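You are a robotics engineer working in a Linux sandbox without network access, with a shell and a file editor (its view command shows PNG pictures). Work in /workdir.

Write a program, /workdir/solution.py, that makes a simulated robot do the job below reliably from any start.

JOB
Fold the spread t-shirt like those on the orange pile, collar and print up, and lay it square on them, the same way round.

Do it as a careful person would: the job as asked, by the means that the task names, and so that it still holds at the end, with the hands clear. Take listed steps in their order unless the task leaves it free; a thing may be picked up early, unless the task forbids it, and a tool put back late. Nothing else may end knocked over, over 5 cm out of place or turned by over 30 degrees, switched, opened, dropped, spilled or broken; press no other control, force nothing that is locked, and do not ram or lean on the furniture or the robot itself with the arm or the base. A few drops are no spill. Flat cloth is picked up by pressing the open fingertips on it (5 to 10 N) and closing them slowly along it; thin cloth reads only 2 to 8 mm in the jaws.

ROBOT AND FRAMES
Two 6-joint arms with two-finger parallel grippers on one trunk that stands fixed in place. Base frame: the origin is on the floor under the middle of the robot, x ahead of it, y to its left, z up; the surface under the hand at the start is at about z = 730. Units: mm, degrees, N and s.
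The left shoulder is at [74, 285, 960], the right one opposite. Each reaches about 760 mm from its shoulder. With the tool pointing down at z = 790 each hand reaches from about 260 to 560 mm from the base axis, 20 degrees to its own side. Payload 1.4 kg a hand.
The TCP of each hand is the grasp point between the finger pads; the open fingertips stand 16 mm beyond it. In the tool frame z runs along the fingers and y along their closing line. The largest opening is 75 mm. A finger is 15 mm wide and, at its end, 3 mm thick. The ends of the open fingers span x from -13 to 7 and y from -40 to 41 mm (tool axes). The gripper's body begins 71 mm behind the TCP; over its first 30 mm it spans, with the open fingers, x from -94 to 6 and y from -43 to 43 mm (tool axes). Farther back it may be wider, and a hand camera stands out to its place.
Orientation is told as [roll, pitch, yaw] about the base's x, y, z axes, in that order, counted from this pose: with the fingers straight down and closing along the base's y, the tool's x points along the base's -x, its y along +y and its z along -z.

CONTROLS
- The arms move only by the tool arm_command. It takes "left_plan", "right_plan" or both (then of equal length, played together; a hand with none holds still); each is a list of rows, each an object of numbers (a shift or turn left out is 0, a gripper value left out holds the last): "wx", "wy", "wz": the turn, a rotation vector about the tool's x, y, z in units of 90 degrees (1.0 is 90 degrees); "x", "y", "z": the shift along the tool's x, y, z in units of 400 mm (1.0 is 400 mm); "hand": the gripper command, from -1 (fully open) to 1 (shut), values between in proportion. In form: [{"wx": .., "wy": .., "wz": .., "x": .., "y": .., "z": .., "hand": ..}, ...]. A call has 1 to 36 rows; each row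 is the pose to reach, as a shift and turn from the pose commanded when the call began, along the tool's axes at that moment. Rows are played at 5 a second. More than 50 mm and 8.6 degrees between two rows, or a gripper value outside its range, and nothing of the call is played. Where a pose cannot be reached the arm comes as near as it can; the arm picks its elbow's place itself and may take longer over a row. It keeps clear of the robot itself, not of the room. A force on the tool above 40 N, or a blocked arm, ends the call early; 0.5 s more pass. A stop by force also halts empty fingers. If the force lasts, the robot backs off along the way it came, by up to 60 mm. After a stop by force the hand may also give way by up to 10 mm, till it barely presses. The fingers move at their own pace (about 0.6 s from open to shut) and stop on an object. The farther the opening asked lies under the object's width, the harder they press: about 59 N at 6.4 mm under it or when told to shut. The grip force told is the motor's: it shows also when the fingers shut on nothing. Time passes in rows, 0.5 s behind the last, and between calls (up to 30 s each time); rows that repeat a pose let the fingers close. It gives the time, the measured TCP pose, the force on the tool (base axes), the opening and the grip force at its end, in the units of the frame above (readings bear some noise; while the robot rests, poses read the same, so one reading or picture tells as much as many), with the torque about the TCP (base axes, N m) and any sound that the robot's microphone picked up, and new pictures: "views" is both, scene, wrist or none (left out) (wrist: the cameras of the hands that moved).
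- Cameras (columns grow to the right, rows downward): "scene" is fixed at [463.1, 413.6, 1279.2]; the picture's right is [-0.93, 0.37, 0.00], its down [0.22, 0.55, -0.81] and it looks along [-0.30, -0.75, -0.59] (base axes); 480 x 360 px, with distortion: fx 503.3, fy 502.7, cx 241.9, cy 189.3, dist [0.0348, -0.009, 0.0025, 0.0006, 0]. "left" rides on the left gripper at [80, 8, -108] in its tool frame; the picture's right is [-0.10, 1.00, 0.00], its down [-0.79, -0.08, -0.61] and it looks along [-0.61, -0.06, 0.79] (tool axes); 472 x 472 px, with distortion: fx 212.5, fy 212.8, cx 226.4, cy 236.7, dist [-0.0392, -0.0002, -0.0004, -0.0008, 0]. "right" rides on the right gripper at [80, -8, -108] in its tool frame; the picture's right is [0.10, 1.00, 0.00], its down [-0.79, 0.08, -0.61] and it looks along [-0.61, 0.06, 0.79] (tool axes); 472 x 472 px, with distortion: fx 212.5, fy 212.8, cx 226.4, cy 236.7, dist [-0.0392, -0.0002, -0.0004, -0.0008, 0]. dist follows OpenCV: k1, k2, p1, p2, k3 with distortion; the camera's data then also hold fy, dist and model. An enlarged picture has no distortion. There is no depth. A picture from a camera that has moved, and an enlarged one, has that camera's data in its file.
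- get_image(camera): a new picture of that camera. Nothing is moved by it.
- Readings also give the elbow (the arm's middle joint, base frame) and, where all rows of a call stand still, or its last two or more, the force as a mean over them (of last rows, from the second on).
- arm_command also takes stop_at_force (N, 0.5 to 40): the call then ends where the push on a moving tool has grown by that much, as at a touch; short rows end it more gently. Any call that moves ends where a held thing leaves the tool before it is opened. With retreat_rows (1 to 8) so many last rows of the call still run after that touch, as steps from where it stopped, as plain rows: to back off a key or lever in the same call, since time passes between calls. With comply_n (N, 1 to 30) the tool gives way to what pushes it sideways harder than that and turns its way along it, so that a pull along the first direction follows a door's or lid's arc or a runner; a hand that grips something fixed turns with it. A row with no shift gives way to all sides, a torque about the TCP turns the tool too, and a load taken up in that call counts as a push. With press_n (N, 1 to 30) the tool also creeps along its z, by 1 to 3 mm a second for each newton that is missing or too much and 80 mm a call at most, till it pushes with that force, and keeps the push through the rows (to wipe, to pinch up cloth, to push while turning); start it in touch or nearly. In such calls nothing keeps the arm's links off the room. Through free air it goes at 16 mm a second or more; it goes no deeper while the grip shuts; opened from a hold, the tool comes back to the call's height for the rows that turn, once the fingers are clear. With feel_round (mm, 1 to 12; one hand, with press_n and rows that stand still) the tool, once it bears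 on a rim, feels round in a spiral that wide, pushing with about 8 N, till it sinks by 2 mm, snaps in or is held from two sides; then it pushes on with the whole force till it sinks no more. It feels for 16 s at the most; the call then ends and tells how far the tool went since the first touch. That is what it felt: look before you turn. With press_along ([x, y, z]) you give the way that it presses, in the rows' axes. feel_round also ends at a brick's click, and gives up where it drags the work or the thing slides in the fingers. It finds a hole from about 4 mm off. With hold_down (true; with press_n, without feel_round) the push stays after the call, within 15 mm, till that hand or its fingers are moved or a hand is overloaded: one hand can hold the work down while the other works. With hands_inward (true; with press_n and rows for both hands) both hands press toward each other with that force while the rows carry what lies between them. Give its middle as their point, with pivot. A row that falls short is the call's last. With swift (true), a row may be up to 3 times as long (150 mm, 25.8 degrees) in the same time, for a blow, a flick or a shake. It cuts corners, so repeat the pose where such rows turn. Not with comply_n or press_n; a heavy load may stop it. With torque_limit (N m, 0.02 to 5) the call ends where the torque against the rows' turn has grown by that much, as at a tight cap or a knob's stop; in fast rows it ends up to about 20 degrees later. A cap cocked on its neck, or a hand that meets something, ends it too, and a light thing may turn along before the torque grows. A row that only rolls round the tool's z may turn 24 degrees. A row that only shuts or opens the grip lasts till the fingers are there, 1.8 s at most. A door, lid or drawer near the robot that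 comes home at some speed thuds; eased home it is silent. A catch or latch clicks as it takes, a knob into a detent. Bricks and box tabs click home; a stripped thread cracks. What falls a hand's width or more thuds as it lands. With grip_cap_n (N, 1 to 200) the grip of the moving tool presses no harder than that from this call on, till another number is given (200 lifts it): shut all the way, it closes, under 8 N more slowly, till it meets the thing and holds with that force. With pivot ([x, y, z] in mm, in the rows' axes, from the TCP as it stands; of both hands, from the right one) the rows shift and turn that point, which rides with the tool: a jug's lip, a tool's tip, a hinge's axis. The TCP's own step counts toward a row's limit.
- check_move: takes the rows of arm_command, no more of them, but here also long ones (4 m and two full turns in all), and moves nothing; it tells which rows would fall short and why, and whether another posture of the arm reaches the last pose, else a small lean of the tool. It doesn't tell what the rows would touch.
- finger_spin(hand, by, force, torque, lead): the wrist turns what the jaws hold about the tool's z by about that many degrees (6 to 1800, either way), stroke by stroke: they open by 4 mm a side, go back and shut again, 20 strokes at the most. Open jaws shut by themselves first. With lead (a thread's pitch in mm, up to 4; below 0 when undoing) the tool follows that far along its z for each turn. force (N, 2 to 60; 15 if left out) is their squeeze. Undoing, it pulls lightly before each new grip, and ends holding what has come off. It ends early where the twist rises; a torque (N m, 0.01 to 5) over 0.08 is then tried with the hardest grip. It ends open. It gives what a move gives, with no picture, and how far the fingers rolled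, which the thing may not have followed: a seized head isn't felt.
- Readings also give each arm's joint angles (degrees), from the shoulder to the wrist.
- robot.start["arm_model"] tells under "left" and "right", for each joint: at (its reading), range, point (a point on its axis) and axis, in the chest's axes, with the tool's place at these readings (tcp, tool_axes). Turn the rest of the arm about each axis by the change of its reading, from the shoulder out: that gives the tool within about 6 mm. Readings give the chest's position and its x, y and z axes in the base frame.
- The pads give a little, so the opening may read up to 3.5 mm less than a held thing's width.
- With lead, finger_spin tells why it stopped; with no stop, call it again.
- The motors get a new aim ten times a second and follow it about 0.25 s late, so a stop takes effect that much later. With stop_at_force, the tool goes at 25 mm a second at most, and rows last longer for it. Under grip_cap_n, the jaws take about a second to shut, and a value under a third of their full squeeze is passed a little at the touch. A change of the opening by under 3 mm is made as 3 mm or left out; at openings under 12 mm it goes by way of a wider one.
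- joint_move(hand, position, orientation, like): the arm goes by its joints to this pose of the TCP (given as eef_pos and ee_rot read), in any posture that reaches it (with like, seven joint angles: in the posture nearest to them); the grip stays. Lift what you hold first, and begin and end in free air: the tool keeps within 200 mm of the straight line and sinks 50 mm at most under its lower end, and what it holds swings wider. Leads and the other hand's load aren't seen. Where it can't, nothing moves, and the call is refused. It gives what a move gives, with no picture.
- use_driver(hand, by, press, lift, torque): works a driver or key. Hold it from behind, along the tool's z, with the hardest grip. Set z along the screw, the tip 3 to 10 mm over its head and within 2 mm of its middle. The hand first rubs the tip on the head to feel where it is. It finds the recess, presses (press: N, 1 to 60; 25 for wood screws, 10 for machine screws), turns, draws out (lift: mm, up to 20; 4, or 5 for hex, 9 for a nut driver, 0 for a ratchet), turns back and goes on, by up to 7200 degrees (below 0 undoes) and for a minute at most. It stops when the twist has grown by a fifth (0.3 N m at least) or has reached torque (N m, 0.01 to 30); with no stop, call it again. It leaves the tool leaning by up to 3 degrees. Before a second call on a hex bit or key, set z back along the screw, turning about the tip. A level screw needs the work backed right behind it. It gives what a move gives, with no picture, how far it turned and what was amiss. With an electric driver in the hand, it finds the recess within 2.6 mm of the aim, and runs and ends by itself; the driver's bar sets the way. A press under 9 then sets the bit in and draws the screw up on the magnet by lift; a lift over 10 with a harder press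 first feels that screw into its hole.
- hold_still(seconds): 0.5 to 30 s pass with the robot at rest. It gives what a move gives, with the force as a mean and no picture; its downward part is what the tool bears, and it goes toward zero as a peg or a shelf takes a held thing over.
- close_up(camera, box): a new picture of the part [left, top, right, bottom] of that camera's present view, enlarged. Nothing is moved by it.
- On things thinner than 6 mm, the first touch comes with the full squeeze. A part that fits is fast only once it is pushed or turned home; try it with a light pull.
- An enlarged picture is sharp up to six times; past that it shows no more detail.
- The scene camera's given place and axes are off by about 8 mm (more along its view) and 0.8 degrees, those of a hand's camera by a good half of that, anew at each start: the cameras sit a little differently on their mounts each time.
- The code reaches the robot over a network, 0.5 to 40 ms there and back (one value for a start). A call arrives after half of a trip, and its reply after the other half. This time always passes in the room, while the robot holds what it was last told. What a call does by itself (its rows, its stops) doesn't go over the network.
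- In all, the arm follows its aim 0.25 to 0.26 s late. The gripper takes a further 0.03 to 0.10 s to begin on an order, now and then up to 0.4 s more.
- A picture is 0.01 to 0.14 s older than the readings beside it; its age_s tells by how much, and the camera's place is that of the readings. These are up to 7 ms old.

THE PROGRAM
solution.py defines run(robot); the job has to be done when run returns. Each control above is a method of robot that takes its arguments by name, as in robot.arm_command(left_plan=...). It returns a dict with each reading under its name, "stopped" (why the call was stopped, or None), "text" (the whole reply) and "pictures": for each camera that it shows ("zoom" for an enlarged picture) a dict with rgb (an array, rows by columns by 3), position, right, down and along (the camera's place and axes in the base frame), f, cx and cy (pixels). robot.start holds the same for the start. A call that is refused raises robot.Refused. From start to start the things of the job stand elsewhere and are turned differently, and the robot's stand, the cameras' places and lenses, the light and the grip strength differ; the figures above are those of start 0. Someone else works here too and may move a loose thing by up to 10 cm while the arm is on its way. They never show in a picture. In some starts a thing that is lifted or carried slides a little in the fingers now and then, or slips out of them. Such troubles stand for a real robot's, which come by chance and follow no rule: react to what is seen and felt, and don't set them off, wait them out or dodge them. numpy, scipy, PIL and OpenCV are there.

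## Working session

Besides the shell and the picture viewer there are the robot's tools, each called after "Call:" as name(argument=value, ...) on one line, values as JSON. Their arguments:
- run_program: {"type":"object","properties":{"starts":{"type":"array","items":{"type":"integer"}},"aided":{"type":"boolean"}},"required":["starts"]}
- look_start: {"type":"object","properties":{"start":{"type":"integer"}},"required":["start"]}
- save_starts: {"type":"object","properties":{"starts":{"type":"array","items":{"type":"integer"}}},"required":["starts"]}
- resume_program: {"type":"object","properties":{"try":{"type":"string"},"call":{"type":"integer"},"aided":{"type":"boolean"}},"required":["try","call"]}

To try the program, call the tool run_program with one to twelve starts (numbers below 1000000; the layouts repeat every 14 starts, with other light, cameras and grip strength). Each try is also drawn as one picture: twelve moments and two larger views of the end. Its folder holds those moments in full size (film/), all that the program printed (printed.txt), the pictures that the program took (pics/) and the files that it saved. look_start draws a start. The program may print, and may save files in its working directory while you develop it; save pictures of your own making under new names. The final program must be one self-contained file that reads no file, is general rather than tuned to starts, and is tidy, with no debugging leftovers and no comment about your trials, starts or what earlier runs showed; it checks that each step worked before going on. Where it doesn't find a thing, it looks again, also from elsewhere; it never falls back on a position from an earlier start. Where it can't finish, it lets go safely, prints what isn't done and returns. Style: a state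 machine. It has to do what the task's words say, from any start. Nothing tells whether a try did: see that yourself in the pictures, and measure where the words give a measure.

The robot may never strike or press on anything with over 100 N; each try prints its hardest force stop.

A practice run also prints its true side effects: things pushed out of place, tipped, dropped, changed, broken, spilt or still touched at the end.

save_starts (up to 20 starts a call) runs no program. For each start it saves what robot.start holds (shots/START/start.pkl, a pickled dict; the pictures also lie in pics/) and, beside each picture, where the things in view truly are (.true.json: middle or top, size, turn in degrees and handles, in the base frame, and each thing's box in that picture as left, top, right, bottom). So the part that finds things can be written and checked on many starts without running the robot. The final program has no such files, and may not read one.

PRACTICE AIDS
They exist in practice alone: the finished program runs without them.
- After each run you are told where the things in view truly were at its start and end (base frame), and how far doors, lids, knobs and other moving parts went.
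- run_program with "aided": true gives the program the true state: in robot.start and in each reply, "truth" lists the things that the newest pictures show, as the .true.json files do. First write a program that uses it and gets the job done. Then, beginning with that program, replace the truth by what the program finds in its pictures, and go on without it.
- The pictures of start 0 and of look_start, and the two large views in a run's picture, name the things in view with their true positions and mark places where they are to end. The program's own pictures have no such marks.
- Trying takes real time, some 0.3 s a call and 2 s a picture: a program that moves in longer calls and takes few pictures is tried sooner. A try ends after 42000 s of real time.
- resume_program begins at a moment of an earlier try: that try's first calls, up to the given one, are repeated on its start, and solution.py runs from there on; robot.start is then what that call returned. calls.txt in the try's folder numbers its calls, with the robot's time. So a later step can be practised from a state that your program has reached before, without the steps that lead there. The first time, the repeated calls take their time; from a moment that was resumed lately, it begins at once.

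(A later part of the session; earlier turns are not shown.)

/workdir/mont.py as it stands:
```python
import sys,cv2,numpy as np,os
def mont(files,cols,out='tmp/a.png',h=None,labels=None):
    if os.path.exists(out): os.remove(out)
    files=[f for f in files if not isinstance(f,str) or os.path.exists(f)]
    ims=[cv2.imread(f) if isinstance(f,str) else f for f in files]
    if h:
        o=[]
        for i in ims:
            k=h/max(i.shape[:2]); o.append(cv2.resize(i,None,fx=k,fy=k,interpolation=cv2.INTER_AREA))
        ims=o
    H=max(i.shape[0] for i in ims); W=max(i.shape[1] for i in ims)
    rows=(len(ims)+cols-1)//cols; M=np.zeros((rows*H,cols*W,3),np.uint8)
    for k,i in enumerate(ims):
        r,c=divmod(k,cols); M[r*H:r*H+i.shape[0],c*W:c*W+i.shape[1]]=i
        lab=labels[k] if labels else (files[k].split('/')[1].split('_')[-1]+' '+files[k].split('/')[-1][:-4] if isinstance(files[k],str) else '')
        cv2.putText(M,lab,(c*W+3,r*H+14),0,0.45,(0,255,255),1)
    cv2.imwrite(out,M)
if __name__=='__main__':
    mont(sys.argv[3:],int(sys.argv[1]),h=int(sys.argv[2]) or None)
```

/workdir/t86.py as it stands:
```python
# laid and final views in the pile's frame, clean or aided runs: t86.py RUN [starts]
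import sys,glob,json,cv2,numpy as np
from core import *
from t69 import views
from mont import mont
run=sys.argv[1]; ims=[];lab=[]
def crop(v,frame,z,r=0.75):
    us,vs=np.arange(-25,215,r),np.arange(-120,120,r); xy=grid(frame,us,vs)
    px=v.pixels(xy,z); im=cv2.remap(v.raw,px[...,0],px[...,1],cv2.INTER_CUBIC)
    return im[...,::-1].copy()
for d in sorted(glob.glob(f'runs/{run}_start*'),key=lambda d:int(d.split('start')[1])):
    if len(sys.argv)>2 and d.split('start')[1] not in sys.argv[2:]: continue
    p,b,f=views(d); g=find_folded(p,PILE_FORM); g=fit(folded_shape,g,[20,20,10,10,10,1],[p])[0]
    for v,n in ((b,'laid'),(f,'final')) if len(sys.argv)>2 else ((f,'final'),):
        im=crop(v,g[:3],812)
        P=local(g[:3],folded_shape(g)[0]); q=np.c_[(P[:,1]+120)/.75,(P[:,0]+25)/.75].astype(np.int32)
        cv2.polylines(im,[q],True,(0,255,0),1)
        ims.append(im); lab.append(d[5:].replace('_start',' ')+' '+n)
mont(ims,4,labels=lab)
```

```bash
cd /workdir && wc -l solution.py && cat p5_job.py
```

```text
1277 solution.py

# ---------------------------------------------------------------- the job

PILE_TOP = TABLE + 60
PILE_FORM = [187.0, 166.0, PILE_TOP - 4]
SQUARE = np.array([(-1, -1), (1, -1), (1, 1), (-1, 1)]) * 90.0
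WIDTH, DEPTH, THICKNESS = 164.0, 182.0, 30.0  # of the folded shirt
FOLD = WIDTH / 2
TOLERANCE = 25.0
SURVEY_SPOTS = [(440, 30), (490, 110), (400, -50)]
PILE_SPOTS = [(360, -420), (460, -320), (330, -550)]
MOST_DRAGS, MOST_SETBACKS = 8, 5

# Sliding the spread shirt: the middle of its weight, its radius of gyration, and where a fingertip may drag it.
MIDDLE, GYRATION = np.array([185.0, 0.0]), 140.0
DRAG_SPOTS = [(50, 35), (60, 100), (100, 160), (125, 195), (170, 115), (235, 115), (300, 115), (365, 115), (365, 40)]
READY_ANGLE = 42.0

# Turning it over: the grips on the fold line, and the hands' way as (x, z) on either side of y = WORK_Y.
FLIP_GRIPS, FLIP_OPENING = {"left": (368.0, FOLD + 3), "right": (60.0, FOLD + 3)}, 50.0
WORK_Y = 105.0
HANG = (222.0, 1045.0)
LAY = [(245.0, 1022.0), (400.0, 895.0), (510.0, 785.0), (552.0, 748.0)]

# A grip on an edge: its place, the edge's outward direction, the hand's yaw, how far in it bites,
# the angle by which the outer finger dips below the inner one, and how far friction holds the hand back.
Edge = namedtuple("Edge", "uv outward yaw bite dip lag", defaults=[0.0, 0.0])
# The point of the shirt that a hand holds, and how far off the expected place that hand saw the shirt.
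Hold = namedtuple("Hold", "uv offset")
EDGE_OPENING = 48.0
LEAST_BITE = 20.0  # with less cloth than this between them, the fingers slide off the edge
RETRIES = (7.0, 13.0)  # how much deeper the fingers bite after a miss
SIDE_EDGES = {"left": Edge(np.array([370.0, HALF_BODY]), 90, 0, 27), "right": Edge(np.array([130.0, 221.4]), 58, -32, 30)}
SIDE_LOOP = {"left": 7.0, "right": 15.0}  # cloth taken up by the fold's round
STRIP_WIDTHS = np.array([WIDTH - 6, WIDTH - 1])  # at the shoulders, which widen when they are turned over, and at the hem

# Halving: the grips on the shoulders, with v counted from the side fold.
SHOULDER_EDGES = {"left": Edge(np.array([20.0, -7.0]), 135, -135, 22, 3, 10), "right": Edge(np.array([20.0, 7.0]), 220, -50, 22)}
# Yaw, tilt and roll that keep the hands apart while they hold both shoulders.
WAITING = (-15, 42, -15)
RISING = {"left": (-25, 33, -10), "right": (30, 14, 22)}
ALOFT = {"left": (5, 15, -33), "right": (18, 24, 30)}
LANDING = {"left": (3, 20, -30), "right": (20, 28, 30)}
# The shoulders' way, as distance from the hem and height: the draw, on to the top of the arc, and down.
DRAW, ARC_UP, ARC_DOWN, LANDED = (292, 110), [(185, 110), (143, 114)], [(102, 120), (66, 90), (42, 52)], (34, 20)
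HEM_Y = 100.0  # the hem is drawn this far, into both hands' reach
LEAD = {"left": -5.0, "right": 5.0}  # each hand's pull along the strip in the draw
SPREAD = {"left": 3.0, "right": -18.0}  # each hand's pull across the strip, which keeps it taut
HEM_SWING = 15.0  # a hem found farther than this from its place is looked at again
# The opening, direction and lift with which each hand brushes its shoulder flat.
BRUSH = {"left": (18.0, 30.0, 12.0), "right": (40.0, -15.0, 26.0)}
COLLAR_PASS = [((95, 35), 31), ((-15, 35), 26)]  # a fingertip's way over the folded shirt, as place and height

# Carrying: the bite on the fold, then the way as place, height, twist and roll of the hand.
BITE_ROLL, BITE_SLIDE, BITE_CLEARANCE = 40.0, 32.0, 4.0
# Places count from the pile's collar, heights from the table; the twist is a share of the whole turn.
CARRYING = [((-105, -160), 35, 0.1, 35), ((-125, -45), 50, 0.55, 18), ((-80, 11), 112, 0.95, -10), ((-20, 11), 140, 1, -15)]
# Places count from the pile's fold, heights from its top; the hand stays high until the shirt's end is over the edge.
LAYING = [((-146, 11), 92, -10), ((-86, 11), 85, 5), ((-53, 11), 55, 22), ((-35, 11), 28, 35), ((-23, 11), 18, 40)]
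TRAIL = 2.0  # degrees by which the shirt trails the turning hand
HANGING = np.array([(-170, -110), (10, -110), (10, 110), (-170, 110)], float)  # what the carried shirt hides, from the grip

# Smoothing: the back of the neck, counted from the print, and the openings between which the fingers spread it.
NECK, NECK_OPENINGS = (-104, 4), (24.0, 60.0)
# Where each stroke begins, counted from the fold, and its direction.
STROKES = [((-70, 10), 90), ((-70, -10), -90), ((-78, 55), 170), ((-78, -55), -170), ((-145, 52), 90)]
STROKE_OPENINGS, STROKE_HEIGHT, STROKE_FORCE, STROKE_ROLL, STROKE_LAG = (15.0, OPEN), 6.0, 5.0, 8.0, 4.0

# The form that each state works on, its nominal sizes, and the directions in which it may lie.
FORMS = {"shift": (spread_shape, [], range(-180, 180, 6)),
         "side": (flipped_shape, [FOLD] * 2, range(60, 121, 6)),
         "halve": (strip_shape, [FOLD] * 4, range(60, 121, 6)),
         "carry": (folded_shape, [DEPTH, WIDTH, CLOTH + 12], range(-180, -89, 6))}
LEFT_TO_DO = {**dict.fromkeys(("survey", "shift", "flip"), "the shirt is not folded"),
              **dict.fromkeys(("side", "halve"), "the shirt is only partly folded"),
              **dict.fromkeys(("carry", "lay"), "the folded shirt is not on the pile"),
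              **dict.fromkeys(("smooth", "inspect"), "the shirt does not lie smooth and square on the pile")}


def attitude(yaw, skew, tilt, roll):
    return tool(yaw + skew, 0, roll) @ turn([0, -tilt, 0])


def dragged(pose, spots, moves, steps=8):
    """Middle and direction of the spread shirt after a fingertip has dragged each spot by each move."""
    finger, middle = np.array(spots, float), np.tile(place(pose, MIDDLE), (len(spots), 1))
    angle, step = np.full(len(spots), pose[2]), moves / steps
    for _ in range(steps):
        arm = finger - middle
        spin = (arm[:, 0] * step[:, 1] - arm[:, 1] * step[:, 0]) / (GYRATION ** 2 + (arm ** 2).sum(1))
        c, s = np.cos(spin), np.sin(spin)
        finger = finger + step
        middle = finger - np.c_[c * arm[:, 0] - s * arm[:, 1], s * arm[:, 0] + c * arm[:, 1]]
        angle = angle + np.degrees(spin)
    return middle, angle


def find_folded(view, form):
    """The folded shirt of about this form that a view shows print up, or None; the print tells which end is which."""
    pose = search([view], *folded_shape(np.r_[0, 0, 0, form]), range(0, 360, 10), 6.0)[0]
    middle = place(pose, (form[0] / 2, 0))
    ink = view.ink(middle, form[2])
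    if ink is None:
        return None
    angle = wrap(pose[2] + 90 * np.round(wrap(bearing(ink - middle) - pose[2]) / 90))
    return np.r_[middle - heading(angle) * form[0] / 2, angle, form]


def find_again(shape, guess, spread, views, swing=18):
    """Measure a known thing, searching for it if it is not where it was; also tells how well it matches."""
    if likeness(views, *shape(guess)) < 0.6:
        pose = search(views, *shape(np.r_[0, 0, 0, guess[3:]]), guess[2] + np.arange(-swing, swing + 1, 6))[0]
        guess = np.r_[pose, guess[3:]]
    found = fit(shape, guess, spread, views, rough=20.0)[0]
    return found, likeness(views, *shape(found))


class Job:
    """The state machine: each state is a method that returns the name of the next."""

    def __init__(self, robot):
        self.hands = Hands(robot)
        self.arms = self.hands.arms
        self.first = self.hands.views(robot.start)
        self.shape, self.shirt = spread_shape, None
        self.pile = None
        self.drags, self.setbacks = 0, []

    def step(self, state):
        """Carry out one state; trouble leads to recover, and too much of it to give_up."""
        try:
            return getattr(self, state)()
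        except (Trouble, self.hands.robot.Refused) as trouble:
            print(f"{state}: {trouble}")
            self.note("TROUBLE", trouble)
            self.setbacks.append(state)
            if state == "give_up":
                return None
            return "recover" if len(self.setbacks) < MOST_SETBACKS else "give_up"

    def note(self, *things):
        pass

    def note_look(self, *cameras):
        pass

    # ------------------------------------------------------------ seeing

    def look_at(self, sights):
        """Pictures from each hand's (point, yaw, distance)."""
        poses = {side: self.arms[side].viewing(*sight) for side, sight in sights.items()}
        self.hands.go(poses, dict.fromkeys(poses, OPEN), rest=1)
        return self.hands.look(*poses)

    def overview(self, middle, distance=400.0):
        x, y = np.clip(middle, (380, -60), (500, 120))
        return self.look_at({"left": (at((x, y + 150), CLOTH), -10, distance),
                             "right": (at((x, y - 150), CLOTH), 10, distance)}) + self.hands.look("scene")

    @property
    def pile_middle(self):
        return place(self.pile, (self.pile[3] / 2, 0))

    def without_pile(self, views):
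        for view in views:
            for z in (TABLE, PILE_TOP):
                view.ignore(self.pile_middle + SQUARE, z)
        return views

    def outline(self, shirt=None):
        return self.shape(self.shirt if shirt is None else shirt)

    def middle(self):
        polygon = self.outline()[0]
        return (polygon.min(0) + polygon.max(0)) / 2

    def locate(self, views, spread, swing=18):
        """Find the shirt in the form that it should have by now, and measure that form."""
        shirt, like = find_again(self.shape, self.shirt, spread, views, swing)
        self.note("located", shirt, like, likeness(views, *self.outline()))
        if like < 0.6:
            raise Trouble("the shirt does not look as it should")
        self.shirt = shirt

    def track(self, view):
        """The shirt's pose as one hand's camera sees it from close by, leaving out what the other hand holds up."""
        form = self.shirt[3:]
        self.without_pile([view])
        holding = [arm for arm in self.arms.values() if arm.holds]
        for arm in holding:
            view.ignore(place(np.r_[arm.tip[:2], self.shirt[2]], SQUARE), CLOTH)
        pose = fit(lambda p: self.shape(np.r_[p, form]), self.shirt[:3], (7, 7, 1.5), [view])[0]
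        like = likeness([view], *self.outline(np.r_[pose, form]), reach=280)
        self.note("tracked", view.arm.side, pose - self.shirt[:3], like)
        if like < 0.45 and not holding:
            raise Trouble("the shirt has been moved")
        return np.r_[pose, form]

    def pile_view(self, middle, second=False):
        return self.look_at({"right": (at(middle, PILE_TOP), *((-50, 270) if second else (0, 340)))})[0]

    def find_pile(self):
        """Measure the pile's top shirt, looking first where the pile was last seen."""
        for spot in ([] if self.pile is None else [self.pile_middle]) + PILE_SPOTS:
            views = [self.pile_view(spot)]
            views[0].ignore(*self.outline())
            guess = find_folded(views[0], PILE_FORM)
            if guess is None:
                continue
            views.append(self.pile_view(place(guess, (guess[3] / 2, 0)), second=True))
            views[1].ignore(*self.outline())
            pile = fit(folded_shape, guess, [20, 20, 10, 10, 10, 2], views)[0]
            self.note("pile", pile, likeness(views, *folded_shape(pile)))
            if likeness(views, *folded_shape(pile)) > 0.75:
                self.pile = pile
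                return
        raise Trouble("the pile is not to be seen")

    def follow_pile(self):
        """Look past the hanging shirt, and measure the pile anew if it has been moved meanwhile."""
        view = self.hands.look("right")[0]
        for z in (CLOTH, PILE_TOP):
            view.ignore(place(np.r_[self.arms["right"].tip[:2], self.pile[2]], HANGING), z)
        self.note("pile in place", likeness([view], *folded_shape(self.pile)))
        if likeness([view], *folded_shape(self.pile)) < 0.8:
            pile, like = find_again(folded_shape, self.pile, [40, 40, 10, 1, 1, 1], [view])
            if like > 0.9:
                self.pile = pile

    def find_laid(self):
        """The shirt that has been laid on the pile, and its print; it lies higher than those below, and so looks larger."""
        views = [self.pile_view(self.pile_middle), self.pile_view(self.pile_middle, second=True)]
        guess = find_folded(views[0], self.pile[3:] + (0, 0, THICKNESS))
        if guess is None:
            raise Trouble("no print shows on top of the pile")
        rise = fit(folded_shape, guess, [20, 20, 8, 1, 1, 40], views, rough=20.0)[0][5] - self.pile[5]
        laid = fit(folded_shape, guess, [20, 20, 8, 15, 15, 1], views, rough=20.0)[0]
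        self.note("laid", laid - self.pile, rise, likeness(views, *folded_shape(laid)))
        ink = views[0].ink(place(laid, (laid[3] / 2, 0)), laid[5])
        if ink is None or rise < THICKNESS / 2 or likeness(views, *folded_shape(laid)) < 0.7:
            raise Trouble("no folded shirt has come to lie on the pile")
        return laid, ink

    def find_hem(self, hem):
        """The frame at the middle of the hem, as the left hand sees it while the shoulders hang over it."""
        def end(p):
            return place(p, [(-300, -p[3]), (0, -p[3]), (0, p[3]), (-300, p[3])]), CLOTH + 6

        view, half = self.hands.look("left")[0], self.shirt[[4, 6]].mean()
        view.keep_edges(place(hem, [(-120, -half - 45), (50, -half - 45), (50, half + 45), (-120, half + 45)]), CLOTH)
        found, _, agree = fit(end, np.r_[hem, half], [15, 18, 4, 3], [view], rough=20.0)
        self.note("hem", found[:3], found[:3] - hem, agree, len(view.edge))
        return found[:3] if agree[0] > 0.7 else hem

    # ------------------------------------------------------------ handling

    def approach(self, side, pose):
        p, R = pose
        return [self.arms[side].holding(p + R @ FINGERTIP + UP * lift, R) for lift in (HOVER + 40, HOVER)]

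    def hover(self, poses):
        """Bring the open hands over these poses; returns each one's picture."""
        if not all(poses.values()):
            raise Trouble("the shirt lies out of reach")
        self.hands.move({side: self.approach(side, pose) for side, pose in poses.items()}, dict.fromkeys(poses, OPEN), rest=1)
        return dict(zip(poses, self.hands.look(*poses)))

    def press_on(self, poses, opening):
        """Press the open fingertips on the cloth; returns each hand's picture."""
        self.hands.go({side: raised(pose, 48) for side, pose in poses.items()}, dict.fromkeys(poses, opening))
        self.hands.press(poses, PINCH_FORCE)
        views = self.without_pile(self.hands.look(*poses))
        like = max(likeness([view], *self.outline(), reach=280) for view in views)
        self.note("pressed", like)
        if like < 0.4 and not any(arm.holds for arm in self.arms.values()):
            raise Trouble("the shirt has been moved")
        return dict(zip(poses, views))

    def pinch(self, slides, opening):
        """Close the fingertips slowly along the cloth, each hand sliding as told meanwhile."""
        shares = np.linspace(0, 1, 9)[1:]
        self.hands.slide({side: np.outer(shares, at(slide, 0)) for side, slide in slides.items()},
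< truncated lines 284-407 >
...    p, R = arm.goal
        self.hands.send({"right": arm.aims([(p - across * (1, 1, 0.75) * share, R) for share in shares])},
                        {"right": OPEN * (1 - shares)})
        self.hands.grip({"right": SHUT})
        self.note_look("right")
        arm.goal = arm.pose
        self.check_hold(["right"], "the fingers did not catch the fold")

    def stroke(self, start, direction, openings, anchored):
        """Open the fingers on the laid shirt; if anchored, one holds it down while the other, a little higher, brushes outward."""
        arm, sign = self.arms["right"], anchored * (1 if direction % 360 < 180 else -1)
        pose = arm.touching(at(start, PILE_TOP + STROKE_HEIGHT), direction % 180 - 90, roll=sign * STROKE_ROLL)
        if pose is None:
            return
        first, *widths = np.linspace(*openings, 7)
        self.hands.go({"right": raised(pose, 55)}, {"right": first})
        self.hands.press({"right": pose}, STROKE_FORCE)
        self.hands.slide({"right": [sign * pose[1][:, 1] * (STROKE_LAG + (width - first) / 2) for width in widths]}, {"right": widths})
        self.hands.go({"right": raised(arm.goal, 55)}, step=28.0)

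    def let_go(self):
        """Set down what is held, open the hands and take them up and apart."""
        def move_tips(shifts):
            self.hands.go({side: self.arms[side].holding(self.arms[side].tip + shift, self.arms[side].goal[1])
                           for side, shift in shifts.items()}, step=25.0)

        def drop(tip):
            over_pile = self.pile is not None and np.linalg.norm(tip[:2] - self.pile_middle) < 190
            return UP * min((PILE_TOP if over_pile else TABLE) + 30 - tip[2], 3)

        holding = {side: drop(arm.tip) for side, arm in self.arms.items() if arm.opening < 10}
        if holding:
            move_tips(holding)
            self.hands.grip(dict.fromkeys(holding, 40.0))
        for level, apart in ((TABLE + 70, 0), (PILE_TOP + 110, 50)):
            move_tips({side: (0, sign * apart, max(level - self.arms[side].tip[2], 0)) for side, sign in zip(SIDES, (1, -1))})
        self.hands.reset()
        self.hands.go(PARK, dict.fromkeys(SIDES, OPEN))

    # ------------------------------------------------------------ states

    def survey(self):
        first, self.first = self.first, []
        for spot in SURVEY_SPOTS:
            views = self.overview(spot)
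            pose = search(views, mirrored(PATTERN), CLOTH, range(-180, 180, 6))[0]
            self.shirt = fit(spread_shape, pose, [40, 40, 10], views, rough=20.0)[0]
            self.note("spread", self.shirt, likeness(views, *self.outline()))
            if likeness(views, *self.outline()) > 0.5:
                break
        else:
            raise Trouble("no spread shirt is to be seen")
        x, y = np.clip(place(self.shirt, MIDDLE), (380, -60), (480, 120))
        views += self.look_at({"left": (at((x, y + 130), CLOTH), -70, 340), "right": (at((x, y - 130), CLOTH), 70, 340)})
        views += self.look_at({"left": (at((x + 60, y + 150), CLOTH), 35, 280),
                               "right": (at((x - 40, y - 150), CLOTH), -30, 280)})
        self.shirt, errors, agree = fit(spread_shape, self.shirt, [40, 40, 10], first + views, learn=True)
        self.note("calibrated", self.shirt, agree, *errors.values())
        if any(share < 0.6 for share, view in zip(agree, first + views) if view.arm and len(view.edge) > 60):
            raise Trouble("the pictures of the shirt do not agree")
        for arm, error in errors.items():
            arm.error = error
            arm.goal = arm.pose
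        self.find_pile()
        return "shift"

    def shift(self):
        self.locate(self.without_pile(self.overview(self.middle())), [40, 40, 10], swing=60)
        if self.ready_to_flip():
            return "flip"
        middle = place(self.shirt, MIDDLE)
        goal = np.array([np.clip(middle[0], 445, 470), max(np.clip(middle[1], 0, 100), self.pile_middle[1] + 360)])
        spots = np.array([(u, v * sign) for u, v in DRAG_SPOTS for sign in (1, -1)], float)
        moves = np.array([heading(a) * d for a in range(0, 360, 10) for d in range(40, 281, 20)])
        uv, move = np.repeat(spots, len(moves), 0), np.tile(moves, (len(spots), 1))
        xy = place(self.shirt, uv)
        ends, angles = dragged(self.shirt, xy, move)
        length = np.linalg.norm(move, axis=1)
        pushing = ((mirrored(PATTERN)[:, None] - uv) * local(np.r_[0, 0, self.shirt[2]], move)).sum(2).max(0) / length
        cost = ((((ends - goal) / [18, 45]) ** 2).sum(1) + (wrap(angles - READY_ANGLE) / 7) ** 2
                + (length / 120) ** 2 + (pushing / 90) ** 2)
        self.drags += 1
        for k in np.argsort(cost)[:400 if self.drags <= MOST_DRAGS else 0]:
            for side, arm in self.arms.items():
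                yaw = bearing(xy[k] + move[k] / 2 - arm.base[:2])
                route = [arm.touching(at(xy[k] + move[k] * share, CLOTH), yaw, 34) for share in (0, 0.5, 1)]
                if all(route) and min(p[0] for p, _ in route) > 265:
                    self.note("drag", side, uv[k], move[k], ends[k], angles[k], cost[k])
                    self.drag(side, route)
                    self.shirt = np.r_[place(np.r_[ends[k], angles[k]], -MIDDLE), angles[k]]
                    return "shift"
        raise Trouble("the shirt cannot be slid within reach")

    def flip(self):
        poses = self.flip_poses(dict.fromkeys(SIDES, self.shirt))
        closer = self.flip_poses({side: self.track(view) for side, view in self.hover(poses).items()})
        self.press_on({side: closer[side] or poses[side] for side in SIDES}, FLIP_OPENING)
        self.pinch(dict.fromkeys(SIDES, (0, 0)), FLIP_OPENING)
        self.check_hold(SIDES, "the fingers did not catch the cloth")
        left, right = (self.arms[side].tip[:2] for side in SIDES)
        middle, angle, half = (left + right) / 2, bearing(left - right), np.linalg.norm(left - right) / 2 + 1.5

        def follow(stations, **pace):
            self.hands.move({side: [self.arms[side].holding(at(xy + sign * half * heading(yaw), z), tool(yaw))
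                                    for xy, z, yaw in stations] for side, sign in zip(SIDES, (1, -1))}, **pace)
            self.check_hold(SIDES)

        hang = np.array([HANG[0], WORK_Y])
        follow([(middle, 790, angle)], step=25.0)
        follow([(middle + (hang - middle) * share, z, angle + (90 - angle) * spun)
                for share, z, spun in ((0, 900, 0.2), (0.2, 1000, 0.6), (0.5, HANG[1], 0.9), (1, HANG[1], 1))], step=32.0, rest=2)
        self.note_look("scene")
        follow([(np.array([x, WORK_Y]), z, 90) for x, z in LAY], step=27.0)
        self.release(dict.fromkeys(SIDES, 45.0), dict.fromkeys(SIDES, UP * 10))
        self.shape = flipped_shape
        self.shirt = np.array([LAY[-1][0] + 27 - FOLD, WORK_Y - 215, 90, FOLD, FOLD])
        return "side"

    def side(self):
        self.locate(self.without_pile(self.overview((400, self.middle()[1]))), [30, 30, 8, 15, 15])
        top, bottom = np.clip(STRIP_WIDTHS - self.shirt[3:5], FOLD - 10, FOLD + 4)
        holds = self.take_edges(SIDE_EDGES, 1.0)
        self.shirt[:2] += np.mean([self.arms[side].tip[:2] - place(self.shirt, uv) - offset
                                   for side, (uv, offset) in holds.items()], axis=0)
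        routes = {}
        for side, edge in SIDE_EDGES.items():
            u, v = edge.uv - heading(edge.outward) * edge.bite
            fold = top + (bottom - top) * u / LENGTH + SIDE_LOOP[side]
            routes[side] = [self.arms[side].holding(
                at(place(self.shirt, (u, fold + (v - fold) * np.cos(a))), CLOTH + 14 * a / np.pi + max(v - fold, 35) * 0.75 * np.sin(a)),
                tool(self.shirt[2] + edge.yaw * np.cos(a))) for a in np.radians([40, 65, 90, 115, 140, 160, 180])]
        self.hands.move(routes, step=25.0)
        self.release(dict.fromkeys(SIDES, 36.0),
                     {side: at(heading(self.shirt[2] - 90) * 40, lift) for side, lift in zip(SIDES, (0, 9))})
        self.shape, self.shirt = strip_shape, np.r_[self.shirt, top, bottom]
        return "halve"

    def halve(self):
        self.locate(self.without_pile(self.overview(self.middle())), [20, 20, 5, 8, 8, 20, 20])
        top, bottom = (self.shirt[5:7] - self.shirt[3:5]) / 2
        width = self.shirt[3:7].sum() / 2
        holds = self.take_shoulders()
        self.note("grips", *[x for hold in holds.values() for x in hold])
        shoulders = np.mean([hold.uv[0] for hold in holds.values()])
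        line = np.r_[place(self.shirt, (0, top)), self.shirt[2] + np.degrees((bottom - top) / LENGTH)]
        draw = LENGTH - (HEM_Y - line[1]) / heading(line[2])[1]
        hem = np.r_[place(line, (LENGTH - draw, 0)), line[2]]

        def station(side, back, height, attitudes, lead=0):
            """A hand that holds the cloth nearer to the collar keeps farther from the fold, so that both sides are taut."""
            u, v = holds[side].uv
            back, height = (back, height) + unit(np.array([back - DEPTH, height])) * (shoulders - u + lead * LEAD[side])
            return self.arms[side].holding(at(place(hem, (-back, v - top + SPREAD[side])), CLOTH + height),
                                           attitude(hem[2] - 90, *attitudes[side]))

        def follow(stations, **pace):
            self.hands.move({side: [station(side, *point) for point in stations] for side in SIDES}, step=25.0, **pace)
            self.check_hold(SIDES)

        lifted = LENGTH - draw - shoulders + 15
        follow([(lifted, 35, RISING, 1), ((lifted + DRAW[0]) / 2, DRAW[1] * 0.7, ALOFT, 1), (*DRAW, ALOFT, 1), (*DRAW, ALOFT, 1)]
               + [(*point, ALOFT) for point in ARC_UP], rest=1)
        for _ in range(3):
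            expected, hem = hem, self.find_hem(hem)
            if np.linalg.norm(hem[:2] - expected[:2]) < HEM_SWING:
                break
            follow([(*ARC_UP[-1], ALOFT)], rest=1)
        follow([(*point, ALOFT, -1.5) for point in ARC_DOWN] + [(*LANDED, LANDING, -1.5)])
        self.release({side: opening for side, (opening, _, _) in BRUSH.items()},
                     {side: at(heading(hem[2] + outward) * 45, lift) for side, (_, outward, lift) in BRUSH.items()})
        self.shape = folded_shape
        self.shirt = np.r_[place(hem, (10, 0)), hem[2] - 180, DEPTH, width + 4, CLOTH + 12]
        self.hands.go({"left": self.arms["left"].holding(self.arms["left"].tip + (0, 150, 60), tool(-10))})
        self.hands.go({"left": PARK["left"]})
        self.brush_collar()
        return "carry"

    def carry(self):
        self.find_pile()
        views = [view for yaw, ahead in ((0, 0), (45, 40))
                 for view in self.look_at({"right": (at(place(self.shirt, (DEPTH / 2 + ahead, 0)), CLOTH), yaw, 290)})]
        self.locate(self.without_pile(views), [20, 20, 5, 12, 8, 1])
        self.bite()
        arm = self.arms["right"]
        yaw, spin = self.shirt[2] + 90, wrap(self.pile[2] - self.shirt[2]) - TRAIL
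        self.note("bite", *((self.shirt[3], 0) + local(self.shirt, arm.tip[:2]) * (-1, 1)))
        route = ([(arm.tip[:2] + heading(self.shirt[2]) * 25, 25, 0, BITE_ROLL)]
                 + [(place(self.pile, uv), *rest) for uv, *rest in CARRYING])
        self.hands.move({"right": [arm.holding(at(xy, TABLE + z), tool(yaw + spin * share, 0, roll)) for xy, z, share, roll in route]},
                        step=28.0, rest=1)
        self.check_hold(["right"])
        return "lay"

    def lay(self):
        arm = self.arms["right"]
        self.follow_pile()

        def laying(uv, z, most):
            """The hand rolls toward the robot no farther than the robot's stand allows."""
            tip = at(place(self.pile, np.add(uv, (self.pile[3], 0))), PILE_TOP + z)
            for roll in np.arange(most, -36, -5):
                R = tool(self.pile[2] + 90 - TRAIL, 0, roll)
                if arm.clears(tip - R @ FINGERTIP, R):
                    break
            return arm.holding(tip, R)

        self.hands.move({"right": [laying(*point) for point in LAYING]}, step=20.0)
        self.check_hold(["right"])
        self.note_look("right", "scene")
        self.hands.grip({"right": 40.0})
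        p, R = arm.goal
        back = p + R @ FINGERTIP - R[:, 2] * 40 + at(heading(self.pile[2]), 0) * 8
        self.hands.move({"right": [arm.holding(back, R), arm.holding(back + UP * 90, R)]}, step=20.0)
        return "smooth"

    def smooth(self):
        laid, ink = self.find_laid()
        self.stroke(place(np.r_[ink, laid[2]], NECK), laid[2] + 90, NECK_OPENINGS, anchored=False)
        for uv, direction in STROKES:
            self.stroke(place(laid, np.add(uv, (laid[3], 0))), laid[2] + direction, STROKE_OPENINGS, anchored=True)
        return "inspect"

    def inspect(self):
        laid = self.find_laid()[0]
        self.hands.go(PARK)
        self.note_look("scene")
        top, below = (local(self.pile, folded_shape(shirt)[0]) for shirt in (laid, self.pile))
        edges = np.abs(np.r_[top.min(0) - below.min(0), top.max(0) - below.max(0)]).max()
        size = np.abs(laid[3:5] - self.pile[3:5]).max()
        verdict = "Done" if max(edges, size) <= TOLERANCE else "Not done neatly"
        print(f"{verdict}: the shirt lies on the pile, its size off by {size:.0f} mm and its edges by up to {edges:.0f} mm")
        return None

    def recover(self):
        """Let go, see what form the shirt is in, and go on from there."""
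        self.let_go()
        if self.pile is None:
            return "survey"
        for spot in SURVEY_SPOTS:
            views, found = self.without_pile(self.overview(spot)), []
            for state, (shape, sizes, angles) in FORMS.items():
                shirt = np.r_[search(views, *shape(np.r_[0, 0, 0, sizes]), angles)[0], sizes]
                shirt = fit(shape, shirt, [20, 20, 6] + [8] * len(sizes), views, rough=20.0)[0]
                found.append((likeness(views, *shape(shirt)), state, shape, shirt))
            self.note("forms", *[(state, round(like, 2)) for like, state, _, _ in found])
            like, state, shape, shirt = max(found, key=lambda entry: entry[0])
            if like > 0.75 and shape is folded_shape:
                views = self.look_at({"right": (at(place(shirt, (DEPTH / 2, 0)), CLOTH), 0, 290)})
                shirt = find_folded(self.without_pile(views)[0], FORMS[state][1])
            if like > 0.75 and shirt is not None:
                self.shape, self.shirt = shape, shirt
                return state
        return "inspect" if {"carry", "lay", "smooth", "inspect"} & set(self.setbacks) else "give_up"

    def give_up(self):
        print("Not done:", next(LEFT_TO_DO[state] for state in reversed(self.setbacks) if state in LEFT_TO_DO))
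        self.let_go()
        return None


def run(robot):
    job, state = Job(robot), "survey"
    while state:
        state = job.step(state)
```

```bash
cd /workdir && sed -n 280,410p p5_job.py
```

```text
        """Close the fingertips slowly along the cloth, each hand sliding as told meanwhile."""
        shares = np.linspace(0, 1, 9)[1:]
        self.hands.slide({side: np.outer(shares, at(slide, 0)) for side, slide in slides.items()},
                         dict.fromkeys(slides, opening * (1 - shares)))
        self.hands.grip(dict.fromkeys(slides, SHUT))
        self.note_look(*slides)

    def check_hold(self, sides, complaint="the cloth slipped from the fingers"):
        if not all(self.arms[side].holds for side in sides):
            raise Trouble(complaint)

    def sweep_in(self, edges):
        """Pinch the cloth at its edge: one finger bears on it, the other sweeps the edge in from the table."""
        def pose_at(side):
            edge = edges[side]
            return self.arms[side].touching(at(points[side] + outward[side] * (EDGE_OPENING / 2 - edge.bite), CLOTH),
                                            wrap(self.shirt[2] + edge.yaw), roll=edge.dip * np.sign(wrap(edge.yaw - edge.outward)))

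        def inner_finger(side):
            return self.arms[side].tip - at(outward[side], 0) * EDGE_OPENING / 2

        outward = {side: heading(self.shirt[2] + edge.outward) for side, edge in edges.items()}
        points = {side: place(self.shirt, edge.uv) for side, edge in edges.items()}
        poses, offsets = {side: pose_at(side) for side in edges}, {}
        for side, view in self.hover(poses).items():
            point = place(self.track(view), edges[side].uv)
            offsets[side] = point - points[side]
            points[side] = point + outward[side] * (view.border(point, outward[side], CLOTH) or 0)
            poses[side] = pose_at(side) or poses[side]
        for side, view in self.press_on(poses, EDGE_OPENING).items():
            bite = view.overhang(inner_finger(side), outward[side])
            self.note("overhang", side, bite)
            if bite < LEAST_BITE:
                points[side] = points[side] - outward[side] * min(edges[side].bite + 2 - bite, RETRIES[-1])
                self.hands.go({side: raised(poses[side], 25)}, step=25.0)
                view = self.press_on({side: pose_at(side) or poses[side]}, EDGE_OPENING)[side]
                self.note("overhang again", side, view.overhang(inner_finger(side), outward[side]))
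        holds = {side: Hold(local(self.shirt, inner_finger(side)[:2] - offsets[side]), offsets[side]) for side in edges}
        self.pinch({side: -outward[side] * (EDGE_OPENING / 2 + edge.lag) for side, edge in edges.items()}, EDGE_OPENING)
        return holds

    def take_edges(self, edges, thickness):
        """Take these edges; a hand that has caught less than this thickness of cloth tries again, farther in."""
        holds = self.sweep_in(edges)
        for more in RETRIES:
            again = {side: edge._replace(bite=edge.bite + more, lag=edge.lag + more) for side, edge in edges.items()
                     if self.arms[side].opening < thickness}
            if again:
                self.note("again", *again)
                self.hands.grip(dict.fromkeys(again, EDGE_OPENING))
                self.hands.go({side: raised(self.arms[side].goal, 40) for side in again}, step=25.0)
                holds.update(self.sweep_in(again))
        self.check_hold(edges, "the fingers did not catch the cloth")
        return holds

    def take_shoulders(self):
        """Take the strip by both shoulders: the left hand first, which then leans back to make room for the right."""
        def take(side, fold):
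            edge = SHOULDER_EDGES[side]
            return self.take_edges({side: edge._replace(uv=edge.uv + (0, fold))}, 2.0)

        left = self.arms["left"]
        self.hands.go({"right": PARK["right"]})
        holds = take("left", self.shirt[5])
        self.hands.go({"left": left.holding(left.tip + UP * 14, attitude(self.shirt[2] - 90, *WAITING))})
        return {**holds, **take("right", -self.shirt[3])}

    def release(self, openings, sweeps):
        """Let go with both hands, brush over what was pinched so that it falls flat, and rise."""
        self.check_hold(SIDES)
        self.note_look(*SIDES, "scene")
        self.hands.grip(openings)
        routes = {}
        for side, sweep in sweeps.items():
            p, R = self.arms[side].goal
            routes[side] = [self.arms[side].holding(p + R @ FINGERTIP + at(sweep * share, z), R)
                            for share, z in ((0.5, sweep[2]), (1, sweep[2]), (1.1, max(sweep[2] + 16, 35)), (0.5, 110))]
        self.hands.move(routes, step=28.0)

    def brush_collar(self):
        """Pass a fingertip just over the far shoulder, to turn it forward if it has stayed folded back."""
        arm = self.arms["right"]
        start, end = (arm.holding(at(place(self.shirt, uv), TABLE + z), tool(self.shirt[2] + 90)) for uv, z in COLLAR_PASS)
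        self.hands.move({"right": [raised(start, 70), raised(start, 25)]}, {"right": SHUT})
        sag = arm.goal[0][2] - arm.pose[0][2]
        self.note("sag", sag)
        self.hands.move({"right": [raised(start, sag), raised(end, sag), raised(end, 60)]}, step=22.0)

    def drag(self, side, route):
        other = SIDES[side == "left"]
        self.hands.go({side: raised(route[0], HOVER), other: PARK[other]}, {side: SHUT})
        self.hands.press({side: route[0]}, 4.0)
        arm = self.arms[side]
        depth = arm.told[0][2] - arm.nudged(*route[0], -arm.error[:6])[0][2]
        told = [arm.nudged(*raised(pose, depth), -arm.error[:6]) for pose in route[1:]]
        self.hands.send(subdivide({side: arm.told}, {side: told}, 22.0, 7.5))
        arm.goal = route[-1]
        self.hands.go({side: raised(route[-1], HOVER)}, step=35.0)

    def flip_poses(self, shirts):
        return {side: self.arms[side].touching(at(place(shirt, FLIP_GRIPS[side]), CLOTH), wrap(shirt[2]))
                for side, shirt in shirts.items()}

    def ready_to_flip(self):
        poses = self.flip_poses(dict.fromkeys(SIDES, self.shirt))
        if not all(poses.values()) or gap(self.arms, poses) < 45 or any(R[2, 2] > -0.92 for _, R in poses.values()):
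            return False
        closer = {side: (p + (0, inward, 0), R) for (side, (p, R)), inward in zip(poses.items(), (-10, 10))}
        return self.hands.possible({side: self.approach(side, pose) + [pose] for side, pose in closer.items()})

    def bite(self):
        """Slide one finger under the fold of the halved shirt and close the other on it from above."""
        arm, yaw, out = self.arms["right"], self.shirt[2] + 90, heading(self.shirt[2])
        across, spot = tool(yaw, 0, BITE_ROLL)[:, 1] * OPEN / 2, place(self.shirt, (self.shirt[3] + 15, 0))
        if depth_in(folded_shape(self.pile)[0], [spot])[0] > -35:
            raise Trouble("the fold lies too close to the pile")
        pose = arm.touching(at(spot, TABLE + 1) + across, yaw, roll=BITE_ROLL)
        self.track(self.hover({"right": pose})["right"])
        self.hands.go({"right": raised(pose, 45)})
        self.hands.press({"right": pose}, 3.0)
        skimming = raised(pose, arm.tip[2] - (pose[0] + pose[1] @ FINGERTIP)[2] + BITE_CLEARANCE)
        self.hands.go({"right": raised(skimming, 12)})
        self.hands.go({"right": skimming})
        self.note_look("right")
        self.hands.go({"right": (skimming[0] - at(out, 0) * BITE_SLIDE, skimming[1])}, step=12.0)
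        shares = np.linspace(0, 1, 7)[1:]
        p, R = arm.goal
        self.hands.send({"right": arm.aims([(p - across * (1, 1, 0.75) * share, R) for share in shares])},
                        {"right": OPEN * (1 - shares)})
        self.hands.grip({"right": SHUT})
        self.note_look("right")
```

```bash
cd /workdir && cat p4_motion.py
```

```text
# ---------------------------------------------------------------- motion

OPEN, SHUT = 75.0, 0.0
HOVER = 85.0
PINCH_FORCE = 7.0
PARK = {"left": (np.array([310.0, 430.0, 990.0]), tool(0, 5)), "right": (np.array([310.0, -430.0, 990.0]), tool(0, 5))}


def raised(pose, lift):
    return pose[0] + UP * lift, pose[1]


def subdivide(starts, routes, step, spin):
    """Rows through the routes' poses, the same number for each hand, none longer than step and spin."""
    paths, last = {side: [] for side in routes}, dict(starts)
    for poses in zip(*routes.values()):
        legs = {side: (p - last[side][0], turn_of(last[side][1].T @ R)) for side, (p, R) in zip(routes, poses)}
        count = max(max(np.linalg.norm(shift) / step, np.linalg.norm(w) / spin) for shift, w in legs.values())
        for side, (shift, w) in legs.items():
            p, R = last[side]
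            shares = np.linspace(0, 1, max(1, int(np.ceil(count))) + 1)[1:]
            paths[side] += [(p + shift * share, R @ turn(w * share)) for share in shares]
        last = dict(zip(routes, poses))
    return paths


class Hands:
    """Both arms, moved through true poses in the base frame."""

    def __init__(self, robot):
        self.robot = robot
        self.arms = {side: Arm(side, robot.start) for side in SIDES}

    def views(self, reply):
        return [View(picture, self.arms.get(name)) for name, picture in reply["pictures"].items()]

    def look(self, *cameras):
        return [view for camera in cameras for view in self.views(self.robot.get_image(camera=camera))]

    def send(self, paths, openings=None):
        """Command these poses row by row; an opening is one width or a width for each row."""
        count = len(next(iter(paths.values())))
        for first in range(0, count, 36):
            plans = {side: [self.arms[side].row(*pose) for pose in path[first:first + 36]]
                     for side, path in paths.items()}
            for side, opening in (openings or {}).items():
                for row, width in zip(plans[side], np.broadcast_to(opening, count)[first:]):
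                    row["hand"] = float(1 - 2 * width / OPEN)
            reply = self.robot.arm_command(**{side + "_plan": plan for side, plan in plans.items()})
            for arm in self.arms.values():
                arm.read(reply)
            ended_early = reply["stopped"] or next((key for key in reply if "out of reach" in key), None)
            for side, path in paths.items():
                self.arms[side].told = self.arms[side].reading if ended_early else path[first:first + 36][-1]
            if ended_early:
                for side in paths:
                    self.arms[side].goal = self.arms[side].pose
                raise Trouble(ended_early)

    def move(self, routes, openings=None, step=42.0, spin=7.5, rest=0):
        """Go through each hand's poses in straight lines."""
        paths = subdivide({side: self.arms[side].goal for side in routes}, routes, step, spin)
        aims = {side: self.arms[side].aims(path + path[-1:] * rest) for side, path in paths.items()}
        for side, route in routes.items():
            self.arms[side].goal = route[-1]
        self.send(subdivide({side: self.arms[side].told for side in routes}, aims, 49.0, 8.4), openings)

    def possible(self, routes):
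        """True if the robot itself sees no trouble in going through these poses."""
        plans = {side + "_plan": [arm.row(*arm.nudged(*pose, -arm.error[:6])) for pose in routes[side]]
                 for side, arm in self.arms.items()}
        return "fall short" not in self.robot.check_move(**plans)["text"]

    def go(self, poses, openings=None, **pace):
        self.move({side: [pose] for side, pose in poses.items()}, openings, **pace)

    def reset(self):
        """Command each arm, in free air, to where it reads, so that its commanded pose is known exactly."""
        for side, arm in self.arms.items():
            p, R = arm.told = arm.reading
            orientation = Rotation.from_matrix(R @ tool(0).T).as_euler("xyz", degrees=True)
            arm.read(self.robot.joint_move(hand=side, position=p.tolist(), orientation=orientation.tolist(), like=arm.angles))
            arm.goal = arm.pose

    def grip(self, openings):
        self.send({side: [self.arms[side].told] * np.size(width) for side, width in openings.items()}, openings)

    def slide(self, shifts, openings):
        """Shift hands that bear on something, a row for each shift, without changing their push."""
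        paths = {side: [(self.arms[side].told[0] + shift, self.arms[side].told[1]) for shift in rows] for side, rows in shifts.items()}
        for side, rows in shifts.items():
            self.arms[side].goal = self.arms[side].goal[0] + rows[-1], self.arms[side].goal[1]
        self.send(paths, openings)

    def press(self, poses, force):
        """Come down from above onto these poses and bear on what lies there with about this force."""
        self.go({side: raised(pose, 25) for side, pose in poses.items()}, step=28.0)
        self.go({side: raised(pose, 12) for side, pose in poses.items()})
        arms = [self.arms[side] for side in poses]
        idle = {arm: np.clip(arm.force[2], -1, 3) for arm in arms}
        aims = {arm.side: arm.aims([raised(poses[arm.side], 3)]) for arm in arms}
        for arm in arms:
            arm.goal = poses[arm.side]
            aims[arm.side].append(arm.bearing_down(aims[arm.side][0], force))
        for _ in range(4):
            self.send(subdivide({arm.side: arm.told for arm in arms}, aims, 12.0, 4.0))
            short = {arm: np.clip(force + idle[arm] - arm.force[2], -4, 4) for arm in arms}
            if max(map(abs, short.values())) < 2.0:
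                break
            aims = {arm.side: [arm.bearing_down(arm.told, 0.8 * short[arm])] for arm in arms}
```

```bash
cd /workdir && cat t69.py off.py; cat t46.py
```

```text
# final state from the last overhead picture: print angle/offset and edge profile, in the pile's frame (t69.py RUN...)
import sys,glob,json,cv2,numpy as np,pickle
from core import *
from show import top,load,files
from mont import mont
np.set_printoptions(precision=0,suppress=True,linewidth=200)
def pic(f):
    d=json.load(open(f[:-3]+'json')); d['rgb']=cv2.imread(f)[...,::-1].copy(); v=View(d); v.raw=d['rgb']; v.hidden[298:]=1; return v
def views(d):
    if glob.glob(d+'/v_*'):
        r=d[5:]; return load(files(r,'*carry_right')[0]),load(files(r,'*smooth_right')[0]),load(files(r,'*inspect_right')[-2])
    fs=sorted(glob.glob(d+'/pics/*_right.png')); return pic(fs[-10]),pic(fs[-4]),pic(fs[-2])
def measure(v,frame,z):
    us,vs=np.arange(-50,240,1.),np.arange(-140,140,1.); xy=grid(frame,us,vs)
    px=v.pixels(xy,z); im=cv2.remap(v.raw,px[...,0],px[...,1],cv2.INTER_LINEAR).astype(float)
    cl=v.sample(v.cloth,xy,z)[0]>0; inner=cv2.erode(cl.astype(np.uint8),np.ones((15,15),np.uint8))>0
    white=inner&(im[...,2]>0.72*im[...,0])&(im.sum(2)>1.25*np.median(im.sum(2)[inner]))
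    P=np.argwhere(white).astype(float); m=P.mean(0); w,V=np.linalg.eigh(np.cov(P.T)); a=V[:,1]*np.sign(V[1,1])
    ang=np.degrees(np.arctan2(a[0],a[1]))
    side=[(vs[np.nonzero(cl[int(u+50)])[0][[0,-1]]] if cl[int(u+50)].any() else [np.nan]*2) for u in (35,70,110,150)]
    ends=[(us[np.nonzero(cl[:,int(q+140)])[0][[0,-1]]]) for q in (-60,0,60)]
    return np.r_[ang,us[0]+m[0],vs[0]+m[1],np.array(side).T.ravel(),np.array(ends).T.ravel()],im
if __name__=='__main__':
  for run in sys.argv[1:]:
    R=[];PI=[];B=[];avg=[]
    for d in sorted(glob.glob(f'runs/{run}_start*'),key=lambda d:int(d.split('start')[1])):
        p,b,f=views(d); g=find_folded(p,PILE_FORM); g=fit(folded_shape,g,[20,20,10,10,10,1],[p])[0]
        PI.append(measure(p,g[:3],786)[0]); r,im=measure(f,g[:3],812); R.append(r); avg.append(im); B.append(measure(b,g[:3],812)[0])
    print(run,'ang,u,v | +y side x4 | -y side x4 | collar end x3 | fold end x3')
    print(' pile ',np.nanmean(PI,0)); print(' laid ',np.nanmean(B,0)); print(' final',np.nanmean(R,0)); print(' sd   ',np.nanstd(R,0))
"""Offline views of clean tries, with the calibration rebuilt from their survey pictures."""
import os,glob,json,pickle,numpy as np,cv2
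from core import *
np.set_printoptions(precision=1,suppress=True,linewidth=200)
ST=pickle.load(open('/workdir/shots/0/start.pkl','rb'))
def mounts(st):
    out={}
    for side in SIDES:
        a=Arm(side,st); p,R=a.reading; pic=st['pictures'][side]
        out[side]=R.T@(np.array(pic['position'])-p),R.T@np.array([pic['right'],pic['down'],pic['along']]).T
    return out
M=mounts(ST)
class Try:
    def __init__(s,run,start):
        s.d=f'/workdir/runs/{run}_start{start}'; s.arms={h:Arm(h,ST) for h in SIDES}; s.files=sorted(glob.glob(s.d+'/pics/*.png'))
        cache=s.d+'/errors_off.pkl'
        if not os.path.exists(cache):
            views=[s.view(f) for f in s.files[:10]]
            pose=search(views[3:6],mirrored(PATTERN),CLOTH,range(-180,180,6))[0]
            shirt=fit(spread_shape,pose,[40,40,10],views[3:6],rough=20.0)[0]
            _,errors,agree=fit(spread_shape,shirt,[40,40,10],views,learn=True)
            pickle.dump({a.side:e for a,e in errors.items()},open(cache,'wb'))
        for h,e in pickle.load(open(cache,'rb')).items(): s.arms[h].error=e
    def named(s,cam): return [f for f in s.files if f.endswith(cam+'.png')]
    def view(s,f,opening=75):
        pic=json.load(open(f[:-3]+'json')); pic['rgb']=cv2.imread(f)[...,::-1].copy(); side=f[:-4].split('_')[-1]; arm=s.arms.get(side)
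        if arm:
            R=np.array([pic['right'],pic['down'],pic['along']]).T@M[side][1].T; U,_,V=np.linalg.svd(R); R=U@V
            arm.reading=np.array(pic['position'])-R@M[side][0],R; arm.opening=opening
        v=View(pic,arm); v.raw=pic['rgb']; v.tip=arm.tip if arm else None; return v
    def strip(s):
        n=int(s.named('scene')[-1].split('/')[-1][:3])
        vs=[s.view(f'{s.d}/pics/{n-2:03d}_left.png'),s.view(f'{s.d}/pics/{n-1:03d}_right.png'),s.view(f'{s.d}/pics/{n:03d}_scene.png')]
        pile=s.pile()
        for v in vs:
            for z in (TABLE,PILE_TOP): v.ignore(place(pile,(pile[3]/2,0))+SQUARE,z)
        g=np.r_[search(vs,*strip_shape(np.r_[0,0,0,[FOLD]*4]),range(78,103,6))[0],[FOLD]*4]
        return fit(strip_shape,g,[20,20,5,8,8,20,20],vs,rough=20.0)[0]
    def pile(s):
        fs=s.named('right'); vs=[s.view(fs[-10]),s.view(fs[-9])]
        g=find_folded(vs[0],PILE_FORM); return fit(folded_shape,g,[20,20,10,10,10,2],vs)[0]
if __name__=='__main__':
    for k in range(4):
        m=mounts(pickle.load(open(f'/workdir/shots/{k}/start.pkl','rb'))); print([(m[h][0],turn_of(M[h][1].T@m[h][1])) for h in SIDES])
def bundle(t):
    fs=t.named('right'); vs=[t.view(fs[-8]),t.view(fs[-7])]; pile=t.pile()
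    for v in vs:
        for z in (TABLE,PILE_TOP): v.ignore(place(pile,(pile[3]/2,0))+SQUARE,z)
    g=find_folded(vs[0],[DEPTH,WIDTH,CLOTH+12]); return fit(folded_shape,g,[20,20,5,12,8,1],vs,rough=20.0)[0]
import sys, glob
from PIL import Image, ImageDraw
import numpy as np
run=sys.argv[1]; lo,hi=int(sys.argv[2]),int(sys.argv[3])
ds=sorted(glob.glob(f'runs/{run}_start*'), key=lambda d:int(d.split('start')[1]))[lo:hi]
W=Image.new('RGB',(1500,500*((len(ds)+1)//2)*3//4))
def crop(im,box):
    a=np.asarray(im.crop(box).convert('RGB')).astype(int)
    m=(a[...,0]>200)&(a[...,2]>200)&(a[...,1]<90)
    ys,xs=np.nonzero(m)
    if len(xs)==0: return im.crop(box).resize((375,375))
    cx,cy=(xs.min()+xs.max())/2+box[0],(ys.min()+ys.max())/2+box[1]
    r=max(np.ptp(xs),np.ptp(ys))/2+12
    return im.crop((int(cx-r),int(cy-r),int(cx+r),int(cy+r))).resize((375,375),Image.LANCZOS)
for i,d in enumerate(ds):
    im=Image.open(d+'/film.png')
    x,y=(i%2)*750,(i//2)*375
    W.paste(crop(im,(0,600,640,1000)),(x,y)); W.paste(crop(im,(640,600,1280,1000)),(x+375,y))
    ImageDraw.Draw(W).text((x+4,y+4),d.split('/')[-1],fill='white')
W.save('tmp/a.png')
```

```bash
cd /workdir && cmp solution.py tmp/sol_118.py && echo same; python t86.py 118 208 209 210 211 212 214 && cp tmp/a.png tmp/a1.png && python t86.py 118 215 216 217 218 219 && cp tmp/a.png tmp/a2.png
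```

```text
same
```

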